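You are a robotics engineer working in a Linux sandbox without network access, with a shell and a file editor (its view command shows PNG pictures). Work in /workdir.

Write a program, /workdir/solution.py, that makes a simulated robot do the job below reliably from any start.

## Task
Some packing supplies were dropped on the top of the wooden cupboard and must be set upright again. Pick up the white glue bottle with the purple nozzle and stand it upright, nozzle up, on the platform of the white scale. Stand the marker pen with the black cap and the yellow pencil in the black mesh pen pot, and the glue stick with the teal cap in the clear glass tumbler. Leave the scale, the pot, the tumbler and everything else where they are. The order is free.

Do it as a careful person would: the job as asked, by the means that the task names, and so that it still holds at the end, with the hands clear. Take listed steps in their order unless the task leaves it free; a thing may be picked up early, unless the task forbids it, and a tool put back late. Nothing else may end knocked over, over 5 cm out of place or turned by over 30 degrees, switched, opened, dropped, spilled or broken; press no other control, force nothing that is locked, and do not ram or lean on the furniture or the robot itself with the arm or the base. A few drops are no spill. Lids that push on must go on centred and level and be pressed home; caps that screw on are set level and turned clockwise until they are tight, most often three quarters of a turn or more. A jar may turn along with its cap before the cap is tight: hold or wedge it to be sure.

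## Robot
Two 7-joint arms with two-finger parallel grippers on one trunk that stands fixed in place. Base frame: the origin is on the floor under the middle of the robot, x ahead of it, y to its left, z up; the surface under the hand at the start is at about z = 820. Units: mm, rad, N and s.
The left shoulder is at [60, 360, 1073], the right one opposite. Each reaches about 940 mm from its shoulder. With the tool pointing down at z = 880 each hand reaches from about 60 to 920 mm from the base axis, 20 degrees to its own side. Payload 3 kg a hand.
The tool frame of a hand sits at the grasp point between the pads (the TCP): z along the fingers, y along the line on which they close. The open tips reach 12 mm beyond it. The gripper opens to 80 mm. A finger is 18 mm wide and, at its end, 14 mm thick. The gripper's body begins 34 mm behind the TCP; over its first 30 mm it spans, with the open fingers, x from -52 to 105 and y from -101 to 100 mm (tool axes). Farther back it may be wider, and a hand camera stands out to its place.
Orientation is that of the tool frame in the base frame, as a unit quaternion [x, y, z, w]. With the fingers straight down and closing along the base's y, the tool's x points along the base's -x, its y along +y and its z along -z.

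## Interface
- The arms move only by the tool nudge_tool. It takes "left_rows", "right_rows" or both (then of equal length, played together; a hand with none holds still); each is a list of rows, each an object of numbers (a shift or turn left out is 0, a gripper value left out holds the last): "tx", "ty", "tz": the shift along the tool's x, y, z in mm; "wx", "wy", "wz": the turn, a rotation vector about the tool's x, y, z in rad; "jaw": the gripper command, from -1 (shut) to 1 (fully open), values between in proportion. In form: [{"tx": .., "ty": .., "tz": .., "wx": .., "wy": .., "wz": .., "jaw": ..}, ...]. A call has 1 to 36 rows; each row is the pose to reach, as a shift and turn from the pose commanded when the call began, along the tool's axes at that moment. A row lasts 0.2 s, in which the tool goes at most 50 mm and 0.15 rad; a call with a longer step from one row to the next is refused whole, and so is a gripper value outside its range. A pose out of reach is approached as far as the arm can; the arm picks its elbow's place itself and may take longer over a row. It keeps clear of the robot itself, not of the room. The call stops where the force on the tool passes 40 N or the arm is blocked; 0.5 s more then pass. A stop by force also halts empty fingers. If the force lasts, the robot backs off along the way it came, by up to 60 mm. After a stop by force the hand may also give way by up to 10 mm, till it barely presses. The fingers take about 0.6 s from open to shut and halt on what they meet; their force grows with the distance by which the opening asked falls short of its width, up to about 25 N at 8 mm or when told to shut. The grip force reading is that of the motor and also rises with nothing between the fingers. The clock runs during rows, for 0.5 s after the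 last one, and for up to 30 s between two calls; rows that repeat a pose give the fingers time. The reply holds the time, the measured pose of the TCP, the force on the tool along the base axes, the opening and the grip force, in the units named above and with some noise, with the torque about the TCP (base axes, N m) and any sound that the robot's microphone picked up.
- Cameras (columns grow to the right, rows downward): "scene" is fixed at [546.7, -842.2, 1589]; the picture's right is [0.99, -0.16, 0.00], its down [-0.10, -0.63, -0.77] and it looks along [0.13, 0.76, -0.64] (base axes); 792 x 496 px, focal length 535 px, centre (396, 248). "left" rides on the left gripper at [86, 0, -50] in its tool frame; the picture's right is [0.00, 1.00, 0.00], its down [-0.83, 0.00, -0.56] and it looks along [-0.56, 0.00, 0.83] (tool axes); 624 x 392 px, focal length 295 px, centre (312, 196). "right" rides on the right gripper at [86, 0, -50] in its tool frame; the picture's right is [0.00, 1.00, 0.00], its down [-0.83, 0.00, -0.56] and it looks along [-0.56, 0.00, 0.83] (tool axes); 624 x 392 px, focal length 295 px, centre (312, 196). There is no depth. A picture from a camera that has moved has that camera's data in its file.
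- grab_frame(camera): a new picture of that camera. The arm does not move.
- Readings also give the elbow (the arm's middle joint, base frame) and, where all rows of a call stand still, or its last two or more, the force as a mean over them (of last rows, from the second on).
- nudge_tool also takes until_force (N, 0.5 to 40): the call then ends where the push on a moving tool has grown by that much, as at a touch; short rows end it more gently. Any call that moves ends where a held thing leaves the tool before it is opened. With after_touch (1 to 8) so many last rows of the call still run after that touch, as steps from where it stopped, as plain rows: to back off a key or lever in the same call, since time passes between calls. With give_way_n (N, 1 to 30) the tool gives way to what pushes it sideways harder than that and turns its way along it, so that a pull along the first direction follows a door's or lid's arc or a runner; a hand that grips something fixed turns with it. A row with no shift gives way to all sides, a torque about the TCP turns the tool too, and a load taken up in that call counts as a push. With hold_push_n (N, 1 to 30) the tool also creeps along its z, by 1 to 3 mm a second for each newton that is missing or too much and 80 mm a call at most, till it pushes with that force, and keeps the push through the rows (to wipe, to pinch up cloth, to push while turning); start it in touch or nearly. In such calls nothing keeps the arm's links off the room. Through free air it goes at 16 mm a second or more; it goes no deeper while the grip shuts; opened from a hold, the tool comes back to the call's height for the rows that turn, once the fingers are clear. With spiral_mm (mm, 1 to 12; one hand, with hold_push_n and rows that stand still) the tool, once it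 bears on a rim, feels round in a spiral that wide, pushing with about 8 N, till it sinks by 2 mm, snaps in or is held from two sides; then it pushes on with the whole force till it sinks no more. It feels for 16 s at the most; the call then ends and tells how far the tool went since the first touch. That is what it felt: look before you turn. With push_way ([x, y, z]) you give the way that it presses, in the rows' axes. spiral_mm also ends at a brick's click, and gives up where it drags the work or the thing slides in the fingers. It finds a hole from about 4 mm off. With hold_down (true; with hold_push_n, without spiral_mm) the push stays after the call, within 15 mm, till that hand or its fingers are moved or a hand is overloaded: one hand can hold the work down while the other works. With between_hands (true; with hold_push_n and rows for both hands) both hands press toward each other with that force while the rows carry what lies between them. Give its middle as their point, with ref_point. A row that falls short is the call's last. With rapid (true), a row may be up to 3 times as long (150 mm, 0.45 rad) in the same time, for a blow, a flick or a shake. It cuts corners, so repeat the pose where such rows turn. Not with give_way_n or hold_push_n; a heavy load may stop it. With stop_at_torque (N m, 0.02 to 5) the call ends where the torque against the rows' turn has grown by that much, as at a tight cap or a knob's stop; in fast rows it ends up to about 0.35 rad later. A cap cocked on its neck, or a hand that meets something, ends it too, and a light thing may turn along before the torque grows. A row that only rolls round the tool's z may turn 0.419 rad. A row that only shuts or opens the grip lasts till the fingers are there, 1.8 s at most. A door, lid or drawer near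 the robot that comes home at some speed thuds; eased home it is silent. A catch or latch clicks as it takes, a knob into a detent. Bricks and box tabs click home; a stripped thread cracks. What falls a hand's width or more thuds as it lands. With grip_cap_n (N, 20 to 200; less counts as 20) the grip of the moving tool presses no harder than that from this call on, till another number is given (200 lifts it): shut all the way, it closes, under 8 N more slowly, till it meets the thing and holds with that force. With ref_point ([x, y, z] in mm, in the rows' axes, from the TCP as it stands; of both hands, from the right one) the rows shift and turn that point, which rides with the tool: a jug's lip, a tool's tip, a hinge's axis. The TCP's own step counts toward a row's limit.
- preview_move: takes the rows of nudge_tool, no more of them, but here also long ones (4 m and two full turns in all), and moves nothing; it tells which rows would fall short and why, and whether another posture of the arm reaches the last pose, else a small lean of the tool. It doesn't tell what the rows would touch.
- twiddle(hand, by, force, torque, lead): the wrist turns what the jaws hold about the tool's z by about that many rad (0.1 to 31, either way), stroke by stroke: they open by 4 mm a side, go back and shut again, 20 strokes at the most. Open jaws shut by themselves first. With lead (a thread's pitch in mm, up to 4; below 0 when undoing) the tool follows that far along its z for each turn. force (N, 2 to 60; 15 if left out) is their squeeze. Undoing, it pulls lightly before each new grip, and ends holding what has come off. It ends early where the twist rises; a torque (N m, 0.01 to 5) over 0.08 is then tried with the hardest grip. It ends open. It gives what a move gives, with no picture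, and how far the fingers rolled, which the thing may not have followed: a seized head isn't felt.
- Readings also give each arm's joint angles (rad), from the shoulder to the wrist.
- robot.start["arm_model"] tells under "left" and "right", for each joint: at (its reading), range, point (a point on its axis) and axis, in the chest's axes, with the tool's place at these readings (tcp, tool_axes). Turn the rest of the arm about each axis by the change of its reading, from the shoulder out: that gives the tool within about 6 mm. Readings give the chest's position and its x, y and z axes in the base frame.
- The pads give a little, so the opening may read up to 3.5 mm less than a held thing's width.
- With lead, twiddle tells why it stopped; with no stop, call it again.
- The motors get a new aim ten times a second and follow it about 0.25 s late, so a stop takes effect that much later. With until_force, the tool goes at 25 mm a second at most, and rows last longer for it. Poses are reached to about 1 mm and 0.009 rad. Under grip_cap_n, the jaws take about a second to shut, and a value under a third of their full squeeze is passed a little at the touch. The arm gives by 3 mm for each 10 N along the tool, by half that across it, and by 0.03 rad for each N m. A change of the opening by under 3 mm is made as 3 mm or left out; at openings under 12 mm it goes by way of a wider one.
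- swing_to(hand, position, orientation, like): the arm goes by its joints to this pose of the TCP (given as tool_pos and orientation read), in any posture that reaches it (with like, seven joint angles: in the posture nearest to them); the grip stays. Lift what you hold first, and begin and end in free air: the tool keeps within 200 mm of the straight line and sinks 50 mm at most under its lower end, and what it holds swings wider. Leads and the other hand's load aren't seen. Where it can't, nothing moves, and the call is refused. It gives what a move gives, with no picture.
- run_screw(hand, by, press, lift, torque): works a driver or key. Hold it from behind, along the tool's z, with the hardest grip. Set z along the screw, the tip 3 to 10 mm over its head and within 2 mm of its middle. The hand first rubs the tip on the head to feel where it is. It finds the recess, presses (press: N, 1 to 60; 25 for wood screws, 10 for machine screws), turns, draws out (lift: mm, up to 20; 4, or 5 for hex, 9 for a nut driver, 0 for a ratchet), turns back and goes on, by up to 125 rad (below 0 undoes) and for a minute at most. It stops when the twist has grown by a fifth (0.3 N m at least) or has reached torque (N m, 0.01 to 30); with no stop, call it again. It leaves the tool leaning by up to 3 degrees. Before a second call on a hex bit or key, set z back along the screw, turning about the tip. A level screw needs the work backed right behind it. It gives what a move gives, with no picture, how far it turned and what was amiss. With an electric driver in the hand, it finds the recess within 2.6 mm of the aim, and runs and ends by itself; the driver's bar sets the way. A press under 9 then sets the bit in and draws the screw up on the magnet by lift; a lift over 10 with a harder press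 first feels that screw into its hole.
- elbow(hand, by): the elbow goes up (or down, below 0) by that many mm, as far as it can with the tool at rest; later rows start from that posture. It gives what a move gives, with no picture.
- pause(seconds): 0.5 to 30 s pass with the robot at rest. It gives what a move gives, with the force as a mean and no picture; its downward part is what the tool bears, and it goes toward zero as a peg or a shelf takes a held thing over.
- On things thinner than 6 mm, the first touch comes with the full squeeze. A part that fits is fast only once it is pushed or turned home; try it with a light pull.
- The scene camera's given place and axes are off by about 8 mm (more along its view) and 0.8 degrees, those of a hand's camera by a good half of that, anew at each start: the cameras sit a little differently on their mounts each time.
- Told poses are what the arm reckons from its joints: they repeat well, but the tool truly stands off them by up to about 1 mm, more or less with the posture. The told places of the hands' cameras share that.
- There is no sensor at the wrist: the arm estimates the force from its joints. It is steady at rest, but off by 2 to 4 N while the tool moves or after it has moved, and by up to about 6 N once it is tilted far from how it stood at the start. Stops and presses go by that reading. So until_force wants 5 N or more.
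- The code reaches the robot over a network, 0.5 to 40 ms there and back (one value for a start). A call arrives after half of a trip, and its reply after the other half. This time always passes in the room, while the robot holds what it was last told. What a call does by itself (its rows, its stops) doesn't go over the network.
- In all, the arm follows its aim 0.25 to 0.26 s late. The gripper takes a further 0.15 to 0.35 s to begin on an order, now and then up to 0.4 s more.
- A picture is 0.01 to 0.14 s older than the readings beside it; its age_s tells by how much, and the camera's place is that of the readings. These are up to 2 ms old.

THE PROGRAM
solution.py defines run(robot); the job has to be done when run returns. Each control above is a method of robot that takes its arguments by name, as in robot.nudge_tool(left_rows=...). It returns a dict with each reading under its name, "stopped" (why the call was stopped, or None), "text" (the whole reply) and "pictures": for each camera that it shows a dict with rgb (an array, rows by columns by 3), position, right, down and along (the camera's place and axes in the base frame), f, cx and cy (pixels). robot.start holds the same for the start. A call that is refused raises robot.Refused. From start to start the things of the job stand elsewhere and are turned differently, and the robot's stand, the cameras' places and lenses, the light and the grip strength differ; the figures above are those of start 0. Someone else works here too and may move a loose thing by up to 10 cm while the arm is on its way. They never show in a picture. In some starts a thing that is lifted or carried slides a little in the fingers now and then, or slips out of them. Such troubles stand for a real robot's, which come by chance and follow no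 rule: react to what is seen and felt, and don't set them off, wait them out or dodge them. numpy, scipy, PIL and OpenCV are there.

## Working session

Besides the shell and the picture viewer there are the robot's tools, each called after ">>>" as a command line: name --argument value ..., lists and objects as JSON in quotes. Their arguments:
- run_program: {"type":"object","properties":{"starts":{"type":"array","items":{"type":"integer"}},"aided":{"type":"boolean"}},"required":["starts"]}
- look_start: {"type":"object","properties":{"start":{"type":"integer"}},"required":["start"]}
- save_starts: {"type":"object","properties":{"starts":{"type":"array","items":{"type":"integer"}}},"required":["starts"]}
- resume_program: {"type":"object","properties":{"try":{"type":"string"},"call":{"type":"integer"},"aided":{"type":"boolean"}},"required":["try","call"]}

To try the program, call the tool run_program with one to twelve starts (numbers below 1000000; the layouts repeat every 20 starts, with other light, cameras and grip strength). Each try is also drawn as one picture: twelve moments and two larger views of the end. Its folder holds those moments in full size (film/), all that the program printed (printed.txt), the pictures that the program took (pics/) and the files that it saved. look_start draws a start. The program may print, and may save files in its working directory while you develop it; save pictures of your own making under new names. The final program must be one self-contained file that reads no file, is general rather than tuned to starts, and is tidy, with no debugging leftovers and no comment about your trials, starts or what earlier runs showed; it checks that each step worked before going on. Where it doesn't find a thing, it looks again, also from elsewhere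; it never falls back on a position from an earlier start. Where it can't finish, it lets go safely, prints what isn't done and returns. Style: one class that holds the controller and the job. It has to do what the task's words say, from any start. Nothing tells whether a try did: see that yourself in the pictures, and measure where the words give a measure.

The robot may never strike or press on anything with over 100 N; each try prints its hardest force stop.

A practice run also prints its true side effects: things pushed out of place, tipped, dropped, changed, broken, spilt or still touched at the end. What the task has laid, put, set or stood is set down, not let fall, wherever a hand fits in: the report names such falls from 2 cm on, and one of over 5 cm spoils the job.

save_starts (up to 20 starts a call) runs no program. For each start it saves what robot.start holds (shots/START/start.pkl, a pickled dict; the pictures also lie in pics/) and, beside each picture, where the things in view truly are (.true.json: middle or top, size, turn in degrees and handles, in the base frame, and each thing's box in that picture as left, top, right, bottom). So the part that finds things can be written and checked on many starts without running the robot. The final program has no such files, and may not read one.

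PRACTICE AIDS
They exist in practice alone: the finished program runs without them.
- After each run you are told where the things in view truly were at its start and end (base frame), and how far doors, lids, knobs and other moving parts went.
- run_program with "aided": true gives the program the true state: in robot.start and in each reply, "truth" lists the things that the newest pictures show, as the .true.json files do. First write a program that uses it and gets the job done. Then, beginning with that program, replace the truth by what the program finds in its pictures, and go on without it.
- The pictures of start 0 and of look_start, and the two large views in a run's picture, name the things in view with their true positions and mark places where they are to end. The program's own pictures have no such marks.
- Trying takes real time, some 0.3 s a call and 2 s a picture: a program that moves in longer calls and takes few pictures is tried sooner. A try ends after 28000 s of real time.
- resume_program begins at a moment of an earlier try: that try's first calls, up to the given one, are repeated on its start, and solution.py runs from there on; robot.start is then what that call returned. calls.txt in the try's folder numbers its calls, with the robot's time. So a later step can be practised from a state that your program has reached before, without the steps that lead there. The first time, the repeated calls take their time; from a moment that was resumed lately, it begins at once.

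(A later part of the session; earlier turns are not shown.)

View /workdir/view/a.png

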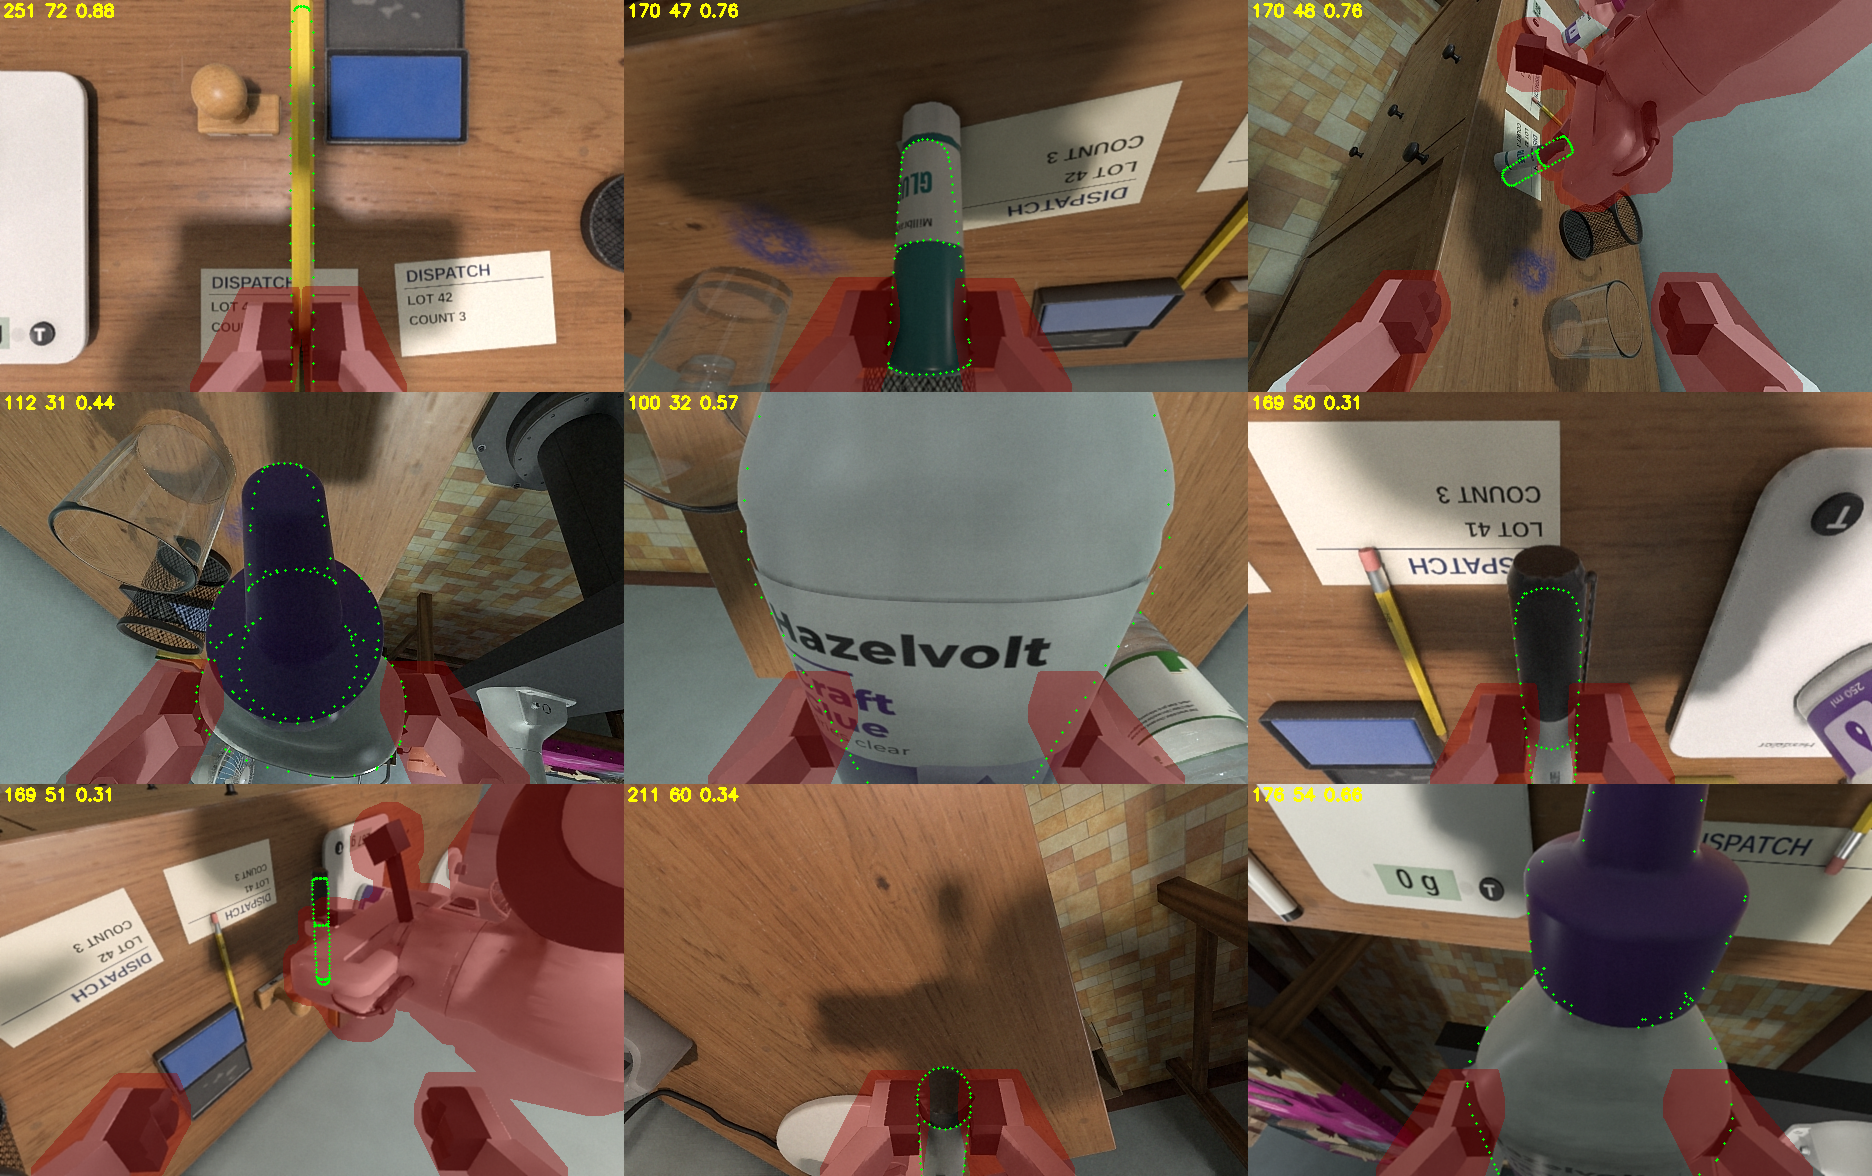

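```bash
cd /workdir/dev; wc -l p1_vision.py p1b_scene.py p2_plan.py p3_job.py debug.py; cat p3_job.py
```

```text
  543 p1_vision.py
  179 p1b_scene.py
  413 p2_plan.py
  454 p3_job.py
   95 debug.py
 1684 total


# ---------------------------------------------------------------- the controller and the job

class Job:
    """Drives the robot through the job.

    A step that fails raises RuntimeError, and its thing is tried anew; LookupError means that a thing wasn't found."""

    def __init__(self, robot):
        self.robot, self.readings = robot, dict(robot.start)
        arms = {}
        for hand in HANDS:
            view = make_view(robot.start["pictures"][hand], hand)
            camera = np.linalg.inv(self.tool(hand)) @ frame(view.place, view.axes[:, 2], view.axes[:, 0])
            arms[hand] = make_arm(robot.start["arm_model"][hand], np.array(robot.start["chest position"]), camera)
        self.world = Record(arms=arms, postures={hand: self.posture(hand) for hand in HANDS}, z=820.0, poses={},
                            other=None, caution=CAUTIONS[0])
        self.mounts, self.casts, self.scans = dict.fromkeys(HANDS, np.zeros(6)), {}, []
        self.held, self.parked, self.last_seen, self.inspected = None, set(), {}, []

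    # Readings and motion

    def call(self, control, **arguments):
        """Works a control and takes over its readings; gives why it was stopped, if it was."""
        try:
            reply = getattr(self.robot, control)(**arguments)
        except self.robot.Refused as refusal:
            raise RuntimeError(f"{control} was refused: {refusal}") from refusal
        self.readings.update(reply)
        self.world.postures = {hand: self.posture(hand) for hand in HANDS}
        if self.held and self.width(self.held.hand) < 0.4 * self.held.grasp.width:
            name = self.held.name
            self.last_seen[name], self.held = np.r_[self.held_pose()[:2, 3], self.world.z + 20], None
            raise RuntimeError(f"the {name} slipped out of the fingers")
        return reply["stopped"]

    def tool(self, hand):
        axes = Rotation.from_quat(self.readings[f"{hand}_orientation"]).as_matrix()
        return frame(np.array(self.readings[f"{hand}_tool_pos"], float), axes[:, 2], axes[:, 0])

    def posture(self, hand):
        return np.array(self.readings[f"{hand}_joint angles"], float)

    def width(self, hand):
        return self.readings[f"{hand}_width"]

    def holds(self, hand):
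        return self.held is not None and self.held.hand == hand

    def held_pose(self):
        return self.tool(self.held.hand) @ np.linalg.inv(self.held.grasp.pose)

    def load(self, hand):
        """The balls of a hand and of what it holds, in its tool frame."""
        balls = hand_balls(self.width(hand))
        if self.holds(hand):
            balls = np.vstack([balls, placed(np.linalg.inv(self.held.grasp.pose), thing_balls(SHAPES[self.held.name]))])
        return balls

    def body(self, hand, load):
        joints = forward(self.world.arms[hand], self.posture(hand)[None])[1][0]
        return np.vstack([placed(self.tool(hand), load), link_balls(joints)])

    def world_for(self, hand):
        """The world with the other arm in it."""
        return Record(**{**vars(self.world), "other": self.body(OTHER[hand], self.load(OTHER[hand]))})

    def glide(self, ways, pace=40.0, **guard):
        """Takes tools along straight lines through the poses given for each hand, at pace mm a row."""
        stops = {}
        for hand, poses in ways.items():
            steps = np.linalg.inv(self.tool(hand)) @ np.reshape(poses, (-1, 4, 4))
            stops[hand] = np.vstack([np.zeros(6), np.c_[steps[:, :3, 3], Rotation.from_matrix(steps[:, :3, :3]).as_rotvec()]])
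        legs = np.abs(np.diff(list(stops.values()), axis=1))
        counts = np.ceil(np.maximum(length(legs[..., :3]) / pace, length(legs[..., 3:]) / 0.12).max(0) + 1e-6).astype(int)
        rows = {f"{hand}_rows": [dict(zip(("tx", "ty", "tz", "wx", "wy", "wz"), row.tolist()))
                                 for a, b, count in zip(way, way[1:], counts) for row in np.linspace(a, b, count + 1)[1:]]
                for hand, way in stops.items()}
        self.parked -= ways.keys()
        return self.call("nudge_tool", **rows, **guard)

    def move(self, hand, poses, pace=40.0, **guard):
        """Glides one tool through free air and checks that it got there."""
        stopped = self.glide({hand: poses}, pace, **guard)
        if stopped or length(self.tool(hand)[:3, 3] - np.reshape(poses, (-1, 4, 4))[-1, :3, 3]) > 5:
            raise RuntimeError(f"the {hand} hand did not get there: {stopped or 'out of reach'}")

    def feel(self, hand, poses, force=9):
        """Moves one tool close by things, ready to stop at a touch."""
        self.move(hand, poses, 5, until_force=force)

    def set_jaws(self, hand, opening):
        self.call("nudge_tool", **{f"{hand}_rows": [{"jaw": float(opening / 40 - 1)}] * 3})

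    def swing(self, hand, goal):
        """Takes an arm to a posture by a way that keeps clear of everything; tells whether there was one."""
        world, arm = self.world_for(hand), self.world.arms[hand]
        for spread in (0.45, 0.8):
            hops = route(world, hand, goal, self.load(hand), self.holds(hand), spread)
            if hops:
                break
        else:
            return False
        self.parked.discard(hand)
        for posture, pose in zip(hops, forward(arm, np.array(hops))[0]):
            stopped = self.call("swing_to", hand=hand, position=pose[:3, 3].tolist(), like=posture.tolist(),
                                orientation=Rotation.from_matrix(pose[:3, :3]).as_quat().tolist())
            if stopped:
                raise RuntimeError(f"the {hand} arm was stopped: {stopped}")
        return True

    def park(self, hand):
        if hand not in self.parked:
            poses = np.array([pointing(PARKING * (1, SIDE[hand], 1), spin) for spin in range(0, 360, 45)])
            postures, cost = best_postures(self.world_for(hand), hand, poses)
            cost += length(postures - self.posture(hand))
            if not any(self.swing(hand, postures[k]) for k in np.argsort(cost)[:3] if np.isfinite(cost[k])):
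                raise RuntimeError(f"the {hand} arm found no way out")
            self.parked.add(hand)

    def enter(self, hand, pose, posture):
        """Takes a tool to the pose from which a stroke begins."""
        step = np.linalg.inv(self.tool(hand)) @ pose
        if length(step[:3, 3]) < 25 and np.trace(step[:3, :3]) > 2.9 and np.abs(posture - self.posture(hand)).max() < 0.6:
            self.move(hand, pose)
            return True
        self.park(OTHER[hand])
        if not self.swing(hand, posture):
            raise RuntimeError(f"the {hand} arm found no way there")
        return False

    # Looking

    def snap(self, *hands):
        """Views from these hands' cameras, with the robot's own body marked."""
        self.call("pause", seconds=0.5)
        views, fingers = [], len(FINGER)
        for hand in hands:
            view = make_view(self.robot.grab_frame(camera=hand)["pictures"][hand], hand)
            own, other = (self.body(h, hand_balls(self.width(h))) for h in (hand, OTHER[hand]))
            parts = [balls[k:k + fingers] for balls in (own, other) for k in (0, fingers)]
            view.robot = [skin(balls) for balls in parts + list(other[2 * fingers:, None])]
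            correct(view, self.mounts[hand])
            view.clear = (~outline_mask(view, view.robot, 8 if self.casts else 25)).astype(np.uint8)
            if self.casts:
                classify(view, self.casts[hand])
            views.append(view)
        return views

    def aim(self, hand, wish, targets):
        """Brings a hand's camera to see the targets from near the wished place; tells whether it could."""
        postures = vantages(self.world_for(hand), hand, np.array(wish, float), np.reshape(targets, (-1, 3)), self.load(hand))
        return any(self.swing(hand, posture) for posture in postures)

    def look(self, wish, targets):
        """Views of the targets from near the wished place, by the hand of that side."""
        hand = "left" if wish[1] > 0 else "right"
        hand = OTHER[hand] if self.holds(hand) else hand
        if not self.held and abs(self.tool(OTHER[hand])[1, 3] - wish[1]) < 450:
            self.park(OTHER[hand])
        return self.snap(hand) if self.aim(hand, wish, targets) else []

    def scan(self):
        """Views of the whole top from above."""
        (_, back), (right, left), z, views = self.world.x, self.world.y, self.world.z, []
        for y, ahead in ((right + 450, 0), (right + 150, 0), (right + 750, 0), (left - 550, 300), (left - 400, 0)):
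            views += self.look((back - 190, y, z + 380), (back - 190, y + ahead, z + 0.4 * ahead))
        return views

    def learn_room(self):
        """Calibrates the cameras on the views taken so far and finds the top's height and edges."""
        self.mounts, self.world.z = calibrate(self.scans, self.world.z)
        for view in self.scans:
            view.clear = (~outline_mask(view, view.robot, 8)).astype(np.uint8)
        self.casts = {h: colour_cast([v for v in self.scans if v.hand == h], self.world.z) for h in HANDS}
        for view in self.scans:
            classify(view, self.casts[view.hand])
        self.world.x, self.world.y = find_top(self.scans, self.world.z)

    def learn_clutter(self, views):
        """Marks the known things in new views and works out what else stands on the top."""
        for view in views:
            view.known = outline_mask(view, [solid(*thing) for thing in self.world.poses.items()], 3).astype(np.uint8)
        self.world.clutter = ndimage.distance_transform_edt(~carve(self.scans, self.world), CELL).astype(np.float32)

    def survey(self):
        for place, *angles in SURVEY:
            self.glide({h: pointing(np.multiply(place, (1, SIDE[h], 1)), *np.multiply(angles, (SIDE[h], 1, SIDE[h])))
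                        for h in HANDS})
            self.scans += self.snap(*HANDS)
        self.learn_room()
        self.learn_clutter(self.scans)
        self.scans += self.scan()
        self.learn_room()
        for name in SURE:
            self.locate(name, self.scans)
        self.learn_clutter(self.scans)

    def locate(self, name, views, near=None):
        """Finds a thing in views, near a place or anywhere on the top; tells whether it did."""
        if not views:
            return False
        x, y = (self.world.x, self.world.y) if near is None else np.add.outer(near[:2], (-115, 115))
        if self.held:
            views = [hiding(view, [solid(self.held.name, self.held_pose())]) for view in views]
        pose, quality = find(self.world, name, views, x, y)
        if quality > SURE[name]:
            self.world.poses[name] = pose
        if quality > SURE[name] or near is None:
            self.last_seen[name] = pose[:3, 3]
        return quality > SURE[name]

    def look_for(self, name, views):
        """Finds a thing about where it was last seen: in these views, else in new ones from other sides."""
        near = self.last_seen[name]
        for offset in LOOKS:
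            if (name not in SHAPES or shows_depth(views, near)) and self.locate(name, views, near):
                return True
            views = views[-2:] + self.look(near + offset, near)
        return self.locate(name, views, near)

    def relocate(self, name, views=()):
        """Finds a thing anew, if need be over the whole top."""
        if name in self.last_seen and self.look_for(name, list(views)):
            return
        self.world.poses.pop(name, None)
        if not self.locate(name, self.scan()) and not (name in self.last_seen and self.look_for(name, [])):
            raise LookupError(f"the {name} is not to be seen")

    def inspect(self, place):
        """Looks at the clutter by a place from all round, unless that has been done; tells whether it did."""
        if any(length(place - other) < 80 for other in self.inspected):
            return False
        self.inspected.append(place)
        views = [view for offset in ROUND_LOOKS for view in self.look(place + offset, place)]
        self.scans += views
        self.learn_clutter(views)
        return True

    def check_grip(self, views):
        """Finds how the held thing sits in the fingers."""
        shape, tool, pose = SHAPES[self.held.name], self.tool(self.held.hand), self.held_pose()
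        (x, y, z), arm = tool[:3, :3].T, pose[:3, 3] - tool[:3, 3]
        freedom = np.array([np.r_[6 * x, 0, 0, 0], np.r_[0.7 * y, 0, 0, 0], np.r_[6 * z, 0, 0, 0]]
                           + [np.r_[np.cross(way, arm), way] for way in (0.02 * x, 0.15 * y, 0.02 * z, 0.1 * pose[:3, 2])])
        fits = [fit(shape, pose, views, freedom)]
        if not shows_depth(views, tool[:3, 3]):
            fits.append((pose, fit(shape, pose, views, 0.3 * freedom * (1, 1, 1, 0.1, 0.1, 0.1))[1] + 0.12))
        if max(quality for _, quality in fits) < 0.75:
            for slide, angle in zip(*combinations((-14, 0, 14), np.radians((-40, -25, -12, 0, 12, 25, 40)))):
                guess = tool @ frame(np.zeros(3), heading(0, np.degrees(angle)), (1, 0, 0)) @ np.linalg.inv(tool) @ pose
                pose_there, quality = fit(shape, shifted(guess, slide * guess[:3, 2]), views, freedom)
                fits.append((pose_there, quality - 0.06))
        pose, quality = max(fits, key=lambda fitted: fitted[1])
        if quality > 0.5:
            self.held.grasp = Record(pose=np.linalg.inv(pose) @ tool, width=self.held.grasp.width, cost=0.0)
        return quality > 0.5

    # Taking and setting down

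    def approach(self, name, option, trusting):
        """Brings the open fingers near a thing. Gives the option as corrected by sight, or None if it won't do any more.

        When trusting, it goes on even though the hand's own camera doesn't make the thing out."""
        hand = option.hand
        self.set_jaws(hand, 80)
        self.enter(hand, shifted(option.tool, option.empty[1]), option.entry)
        for back in (40, 25):
            found = self.locate(name, self.snap(hand), option.thing[:3, 3]) or trusting
            poses = rolled(SHAPES[name], self.world.poses[name])
            bias = 20 * length(poses[:, :3, 0] - option.thing[:3, 0])
            fresh = options_for(self.world, hand, name, poses[None], [option.grasp], None, bias).get((0, 0))
            if not found or not fresh or length(moved(fresh.tool - option.tool, PALM[:, :3])).max() > 30:
                self.move(hand, shifted(option.tool, option.empty[1]))
                self.relocate(name, self.snap(hand))
                return None
            if back == 40 or fresh.opening != option.opening:
                self.set_jaws(hand, fresh.opening)
            option = fresh
            self.feel(hand, shifted(option.tool, -back * option.tool[:3, 2]))
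        return option

    def take(self, name, option, trusting):
        """Picks a thing up; tells whether it was where the plan had it."""
        hand, option = option.hand, self.approach(name, option, trusting)
        if not option:
            return False
        if name == "pencil" and option.thing[2, 3] < self.world.z + 6:
            self.feel(hand, shifted(option.tool, 4 * UP))
            if self.glide({hand: shifted(option.tool, -3 * UP)}, 0.5, until_force=5):
                self.glide({hand: shifted(self.tool(hand), 1.5 * UP)})
        else:
            self.feel(hand, option.tool)
        self.set_jaws(hand, 0)
        del self.world.poses[name]
        if not -6 < self.width(hand) - option.grasp.width < 4 or self.width(hand) < 2:
            raise RuntimeError(f"the fingers missed the {name}")
        self.held = Record(hand=hand, name=name, grasp=option.grasp)
        self.feel(hand, shifted(option.tool, option.loaded), 14)
        self.check_grip(self.snap(hand))
        return True

    def plan_put(self, home, pose):
        """How to set the held thing down: at home or not, near that pose if it can be; else on any free spot."""
        hand, name, grasp, options = self.held.hand, self.held.name, self.held.grasp, {}
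        if pose is not None:
            poses, bias, rise = goal_poses(self.world, name) if home else (rolled(SHAPES[name], pose), 0.0, SETTING)
            bias = bias + np.minimum(length(poses[:, :3, 3] - pose[:3, 3]) / 10 + 5 * length(poses[:, :3, 0] - pose[:3, 0]), 4)
            options = options_for(self.world, hand, name, poses[None], [grasp], rise, bias, tries=40)
        if not options:
            spare, bias = spare_poses(self.world, name)
            home, options = False, options_for(self.world, hand, name, spare, [grasp], SETTING, bias)
        if not options:
            raise RuntimeError(f"there is no way to set the {name} down")
        return home, min(options.values(), key=lambda option: option.cost)

    def line_up(self, home, pose):
        """Brings the held thing over its place, and the other hand's camera to see both."""
        hand, name, watcher = self.held.hand, self.held.name, OTHER[self.held.hand]
        for looks in range(6):
            home, option = self.plan_put(home, pose)
            pose, place = option.thing, option.thing[:3, 3]
            if self.enter(hand, shifted(option.tool, option.loaded[1]), option.entry) and looks:
                return home, option
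            targets = np.vstack([place, moved(shifted(pose, option.loaded[1]), np.outer((-0.9, 0), SHAPES[name].half * UP))])
            self.aim(watcher, place + (-170, 210 * SIDE[watcher], 230), targets)
            views = self.snap(hand, watcher)
            self.check_grip(views)
            if home:
                before = self.world.poses[HOMES[name]][:3, 3]
                self.relocate(HOMES[name], views)
                pose = shifted(pose, self.world.poses[HOMES[name]][:3, 3] - before)
        raise RuntimeError(f"the place for the {name} keeps changing")

    def lower(self, home, option):
        """Lowers the held thing till it rests; tells whether it may be let go there."""
        hand, name, standing = self.held.hand, self.held.name, tilt_of(option.thing[:3, 2]) < 5
        if self.glide({hand: shifted(option.tool, 7 * UP)}, 5, until_force=9):
            return False
        self.glide({hand: shifted(option.tool, (-6 if standing else -0.5) * UP)}, 0.8, until_force=5)
        views = self.snap(hand, OTHER[hand])
        self.check_grip(views)
        if home:
            self.locate(HOMES[name], views, option.thing[:3, 3])
        pose = self.held_pose()
        rests = lowest(SHAPES[name], pose) < floor_under(self.world, pose) + 9
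        rests &= pose[:3, 2] @ option.thing[:3, 2] > math.cos(math.radians(7 if standing else 12))
        return rests and (not home or is_home(self.world, name, pose))

    def put(self, home, pose):
        """Sets the held thing down, at its home or on a free spot, and sees where it has come to rest."""
        hand, name = self.held.hand, self.held.name
        for _ in range(3):
            home, option = self.line_up(home, pose)
            if self.lower(home, option):
                break
            pose = option.thing
            self.move(hand, shifted(option.tool, option.loaded[1]), 15)
        else:
            raise RuntimeError(f"the {name} does not come to rest")
        self.world.poses[name], self.last_seen[name], self.held = self.held_pose(), self.held_pose()[:3, 3], None
        self.set_jaws(hand, option.opening)
        self.move(hand, shifted(self.tool(hand), option.empty), 15)
        self.relocate(name, self.snap(hand, OTHER[hand]))

    # The job

    def withdraw(self):
        """Takes hands that are among the things up and out."""
        for hand in HANDS:
            if self.tool(hand)[2, 3] < self.world.z + 170:
                if not self.holds(hand):
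                    self.set_jaws(hand, min(self.width(hand) + 10, 80))
                self.glide({hand: shifted(self.tool(hand), 80 * (UP if self.holds(hand) else -self.tool(hand)[:3, 2]))}, 15)

    def let_go(self):
        """Lowers the held thing where it is, till it touches, and lets it go."""
        hand, name = self.held.hand, self.held.name
        drop = lowest(SHAPES[name], self.held_pose()) - self.world.z + 5
        self.glide({hand: shifted(self.tool(hand), -drop * UP)}, 15, until_force=6)
        self.last_seen[name], self.held = self.held_pose()[:3, 3], None
        self.set_jaws(hand, min(self.width(hand) + 20, 80))
        self.glide({hand: shifted(self.tool(hand), -80 * self.tool(hand)[:3, 2])}, 15)

    def back_off(self):
        """After a failed step: gets the hands clear and empty."""
        for step in (self.withdraw, lambda: self.held and self.put(False, None), lambda: self.held and self.let_go()):
            with suppress(RuntimeError, LookupError):
                step()

    def plan(self, name):
        """The next move for a thing. Where room is short it looks closer, and then makes do with less margin."""
        for caution in CAUTIONS:
            self.world.caution = caution
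            plan = plan_move(self.world, name)
            if (plan is None or plan.take.cost > CRAMPED) and self.inspect(self.world.poses[name][:3, 3]):
                plan = plan_move(self.world, name)
            if plan:
                return plan
        return None

    def deliver(self, name):
        """Brings a thing home, by as many moves as it takes."""
        misses = 0
        for _ in range(12):
            try:
                for needed in (HOMES[name], name):
                    if needed not in self.world.poses:
                        self.relocate(needed)
                if is_home(self.world, name):
                    return
                plan = self.plan(name)
                if plan is None:
                    return
                misses = 0 if self.take(name, plan.take, misses > 1) else misses + 1
                if self.held:
                    self.put(plan.home, plan.put.thing)
            except (RuntimeError, LookupError) as trouble:
                print(f"Trouble with the {name}: {trouble}.")
                self.back_off()
                if isinstance(trouble, LookupError):
                    return

    def review(self):
        """Looks once more at each home and at what belongs there."""
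        for home in dict.fromkeys(HOMES.values()):
            with suppress(RuntimeError, LookupError):
                place = self.last_seen[home] + 50 * UP
                views = [view for offset in LOOKS[:2] for view in self.look(place + offset, place)]
                for name in [home] + [name for name in HOMES if HOMES[name] == home]:
                    self.relocate(name, views)

    def run(self):
        self.survey()
        names = list(HOMES)
        if "glue bottle" in self.world.poses and tilt_of(self.world.poses["glue bottle"][:3, 2]) < 75:
            names.sort(key=lambda name: name != "glue bottle")
        for _ in range(2):
            for name in names:
                self.deliver(name)
            self.review()
            if all(is_home(self.world, name) for name in names):
                break
        for hand in HANDS:
            with suppress(RuntimeError):
                self.park(hand)
        for name in names:
            if not is_home(self.world, name):
                print(f"Not done: the {name} is not in its place at the {HOMES[name]}.")


def run(robot):
    Job(robot).run()
```

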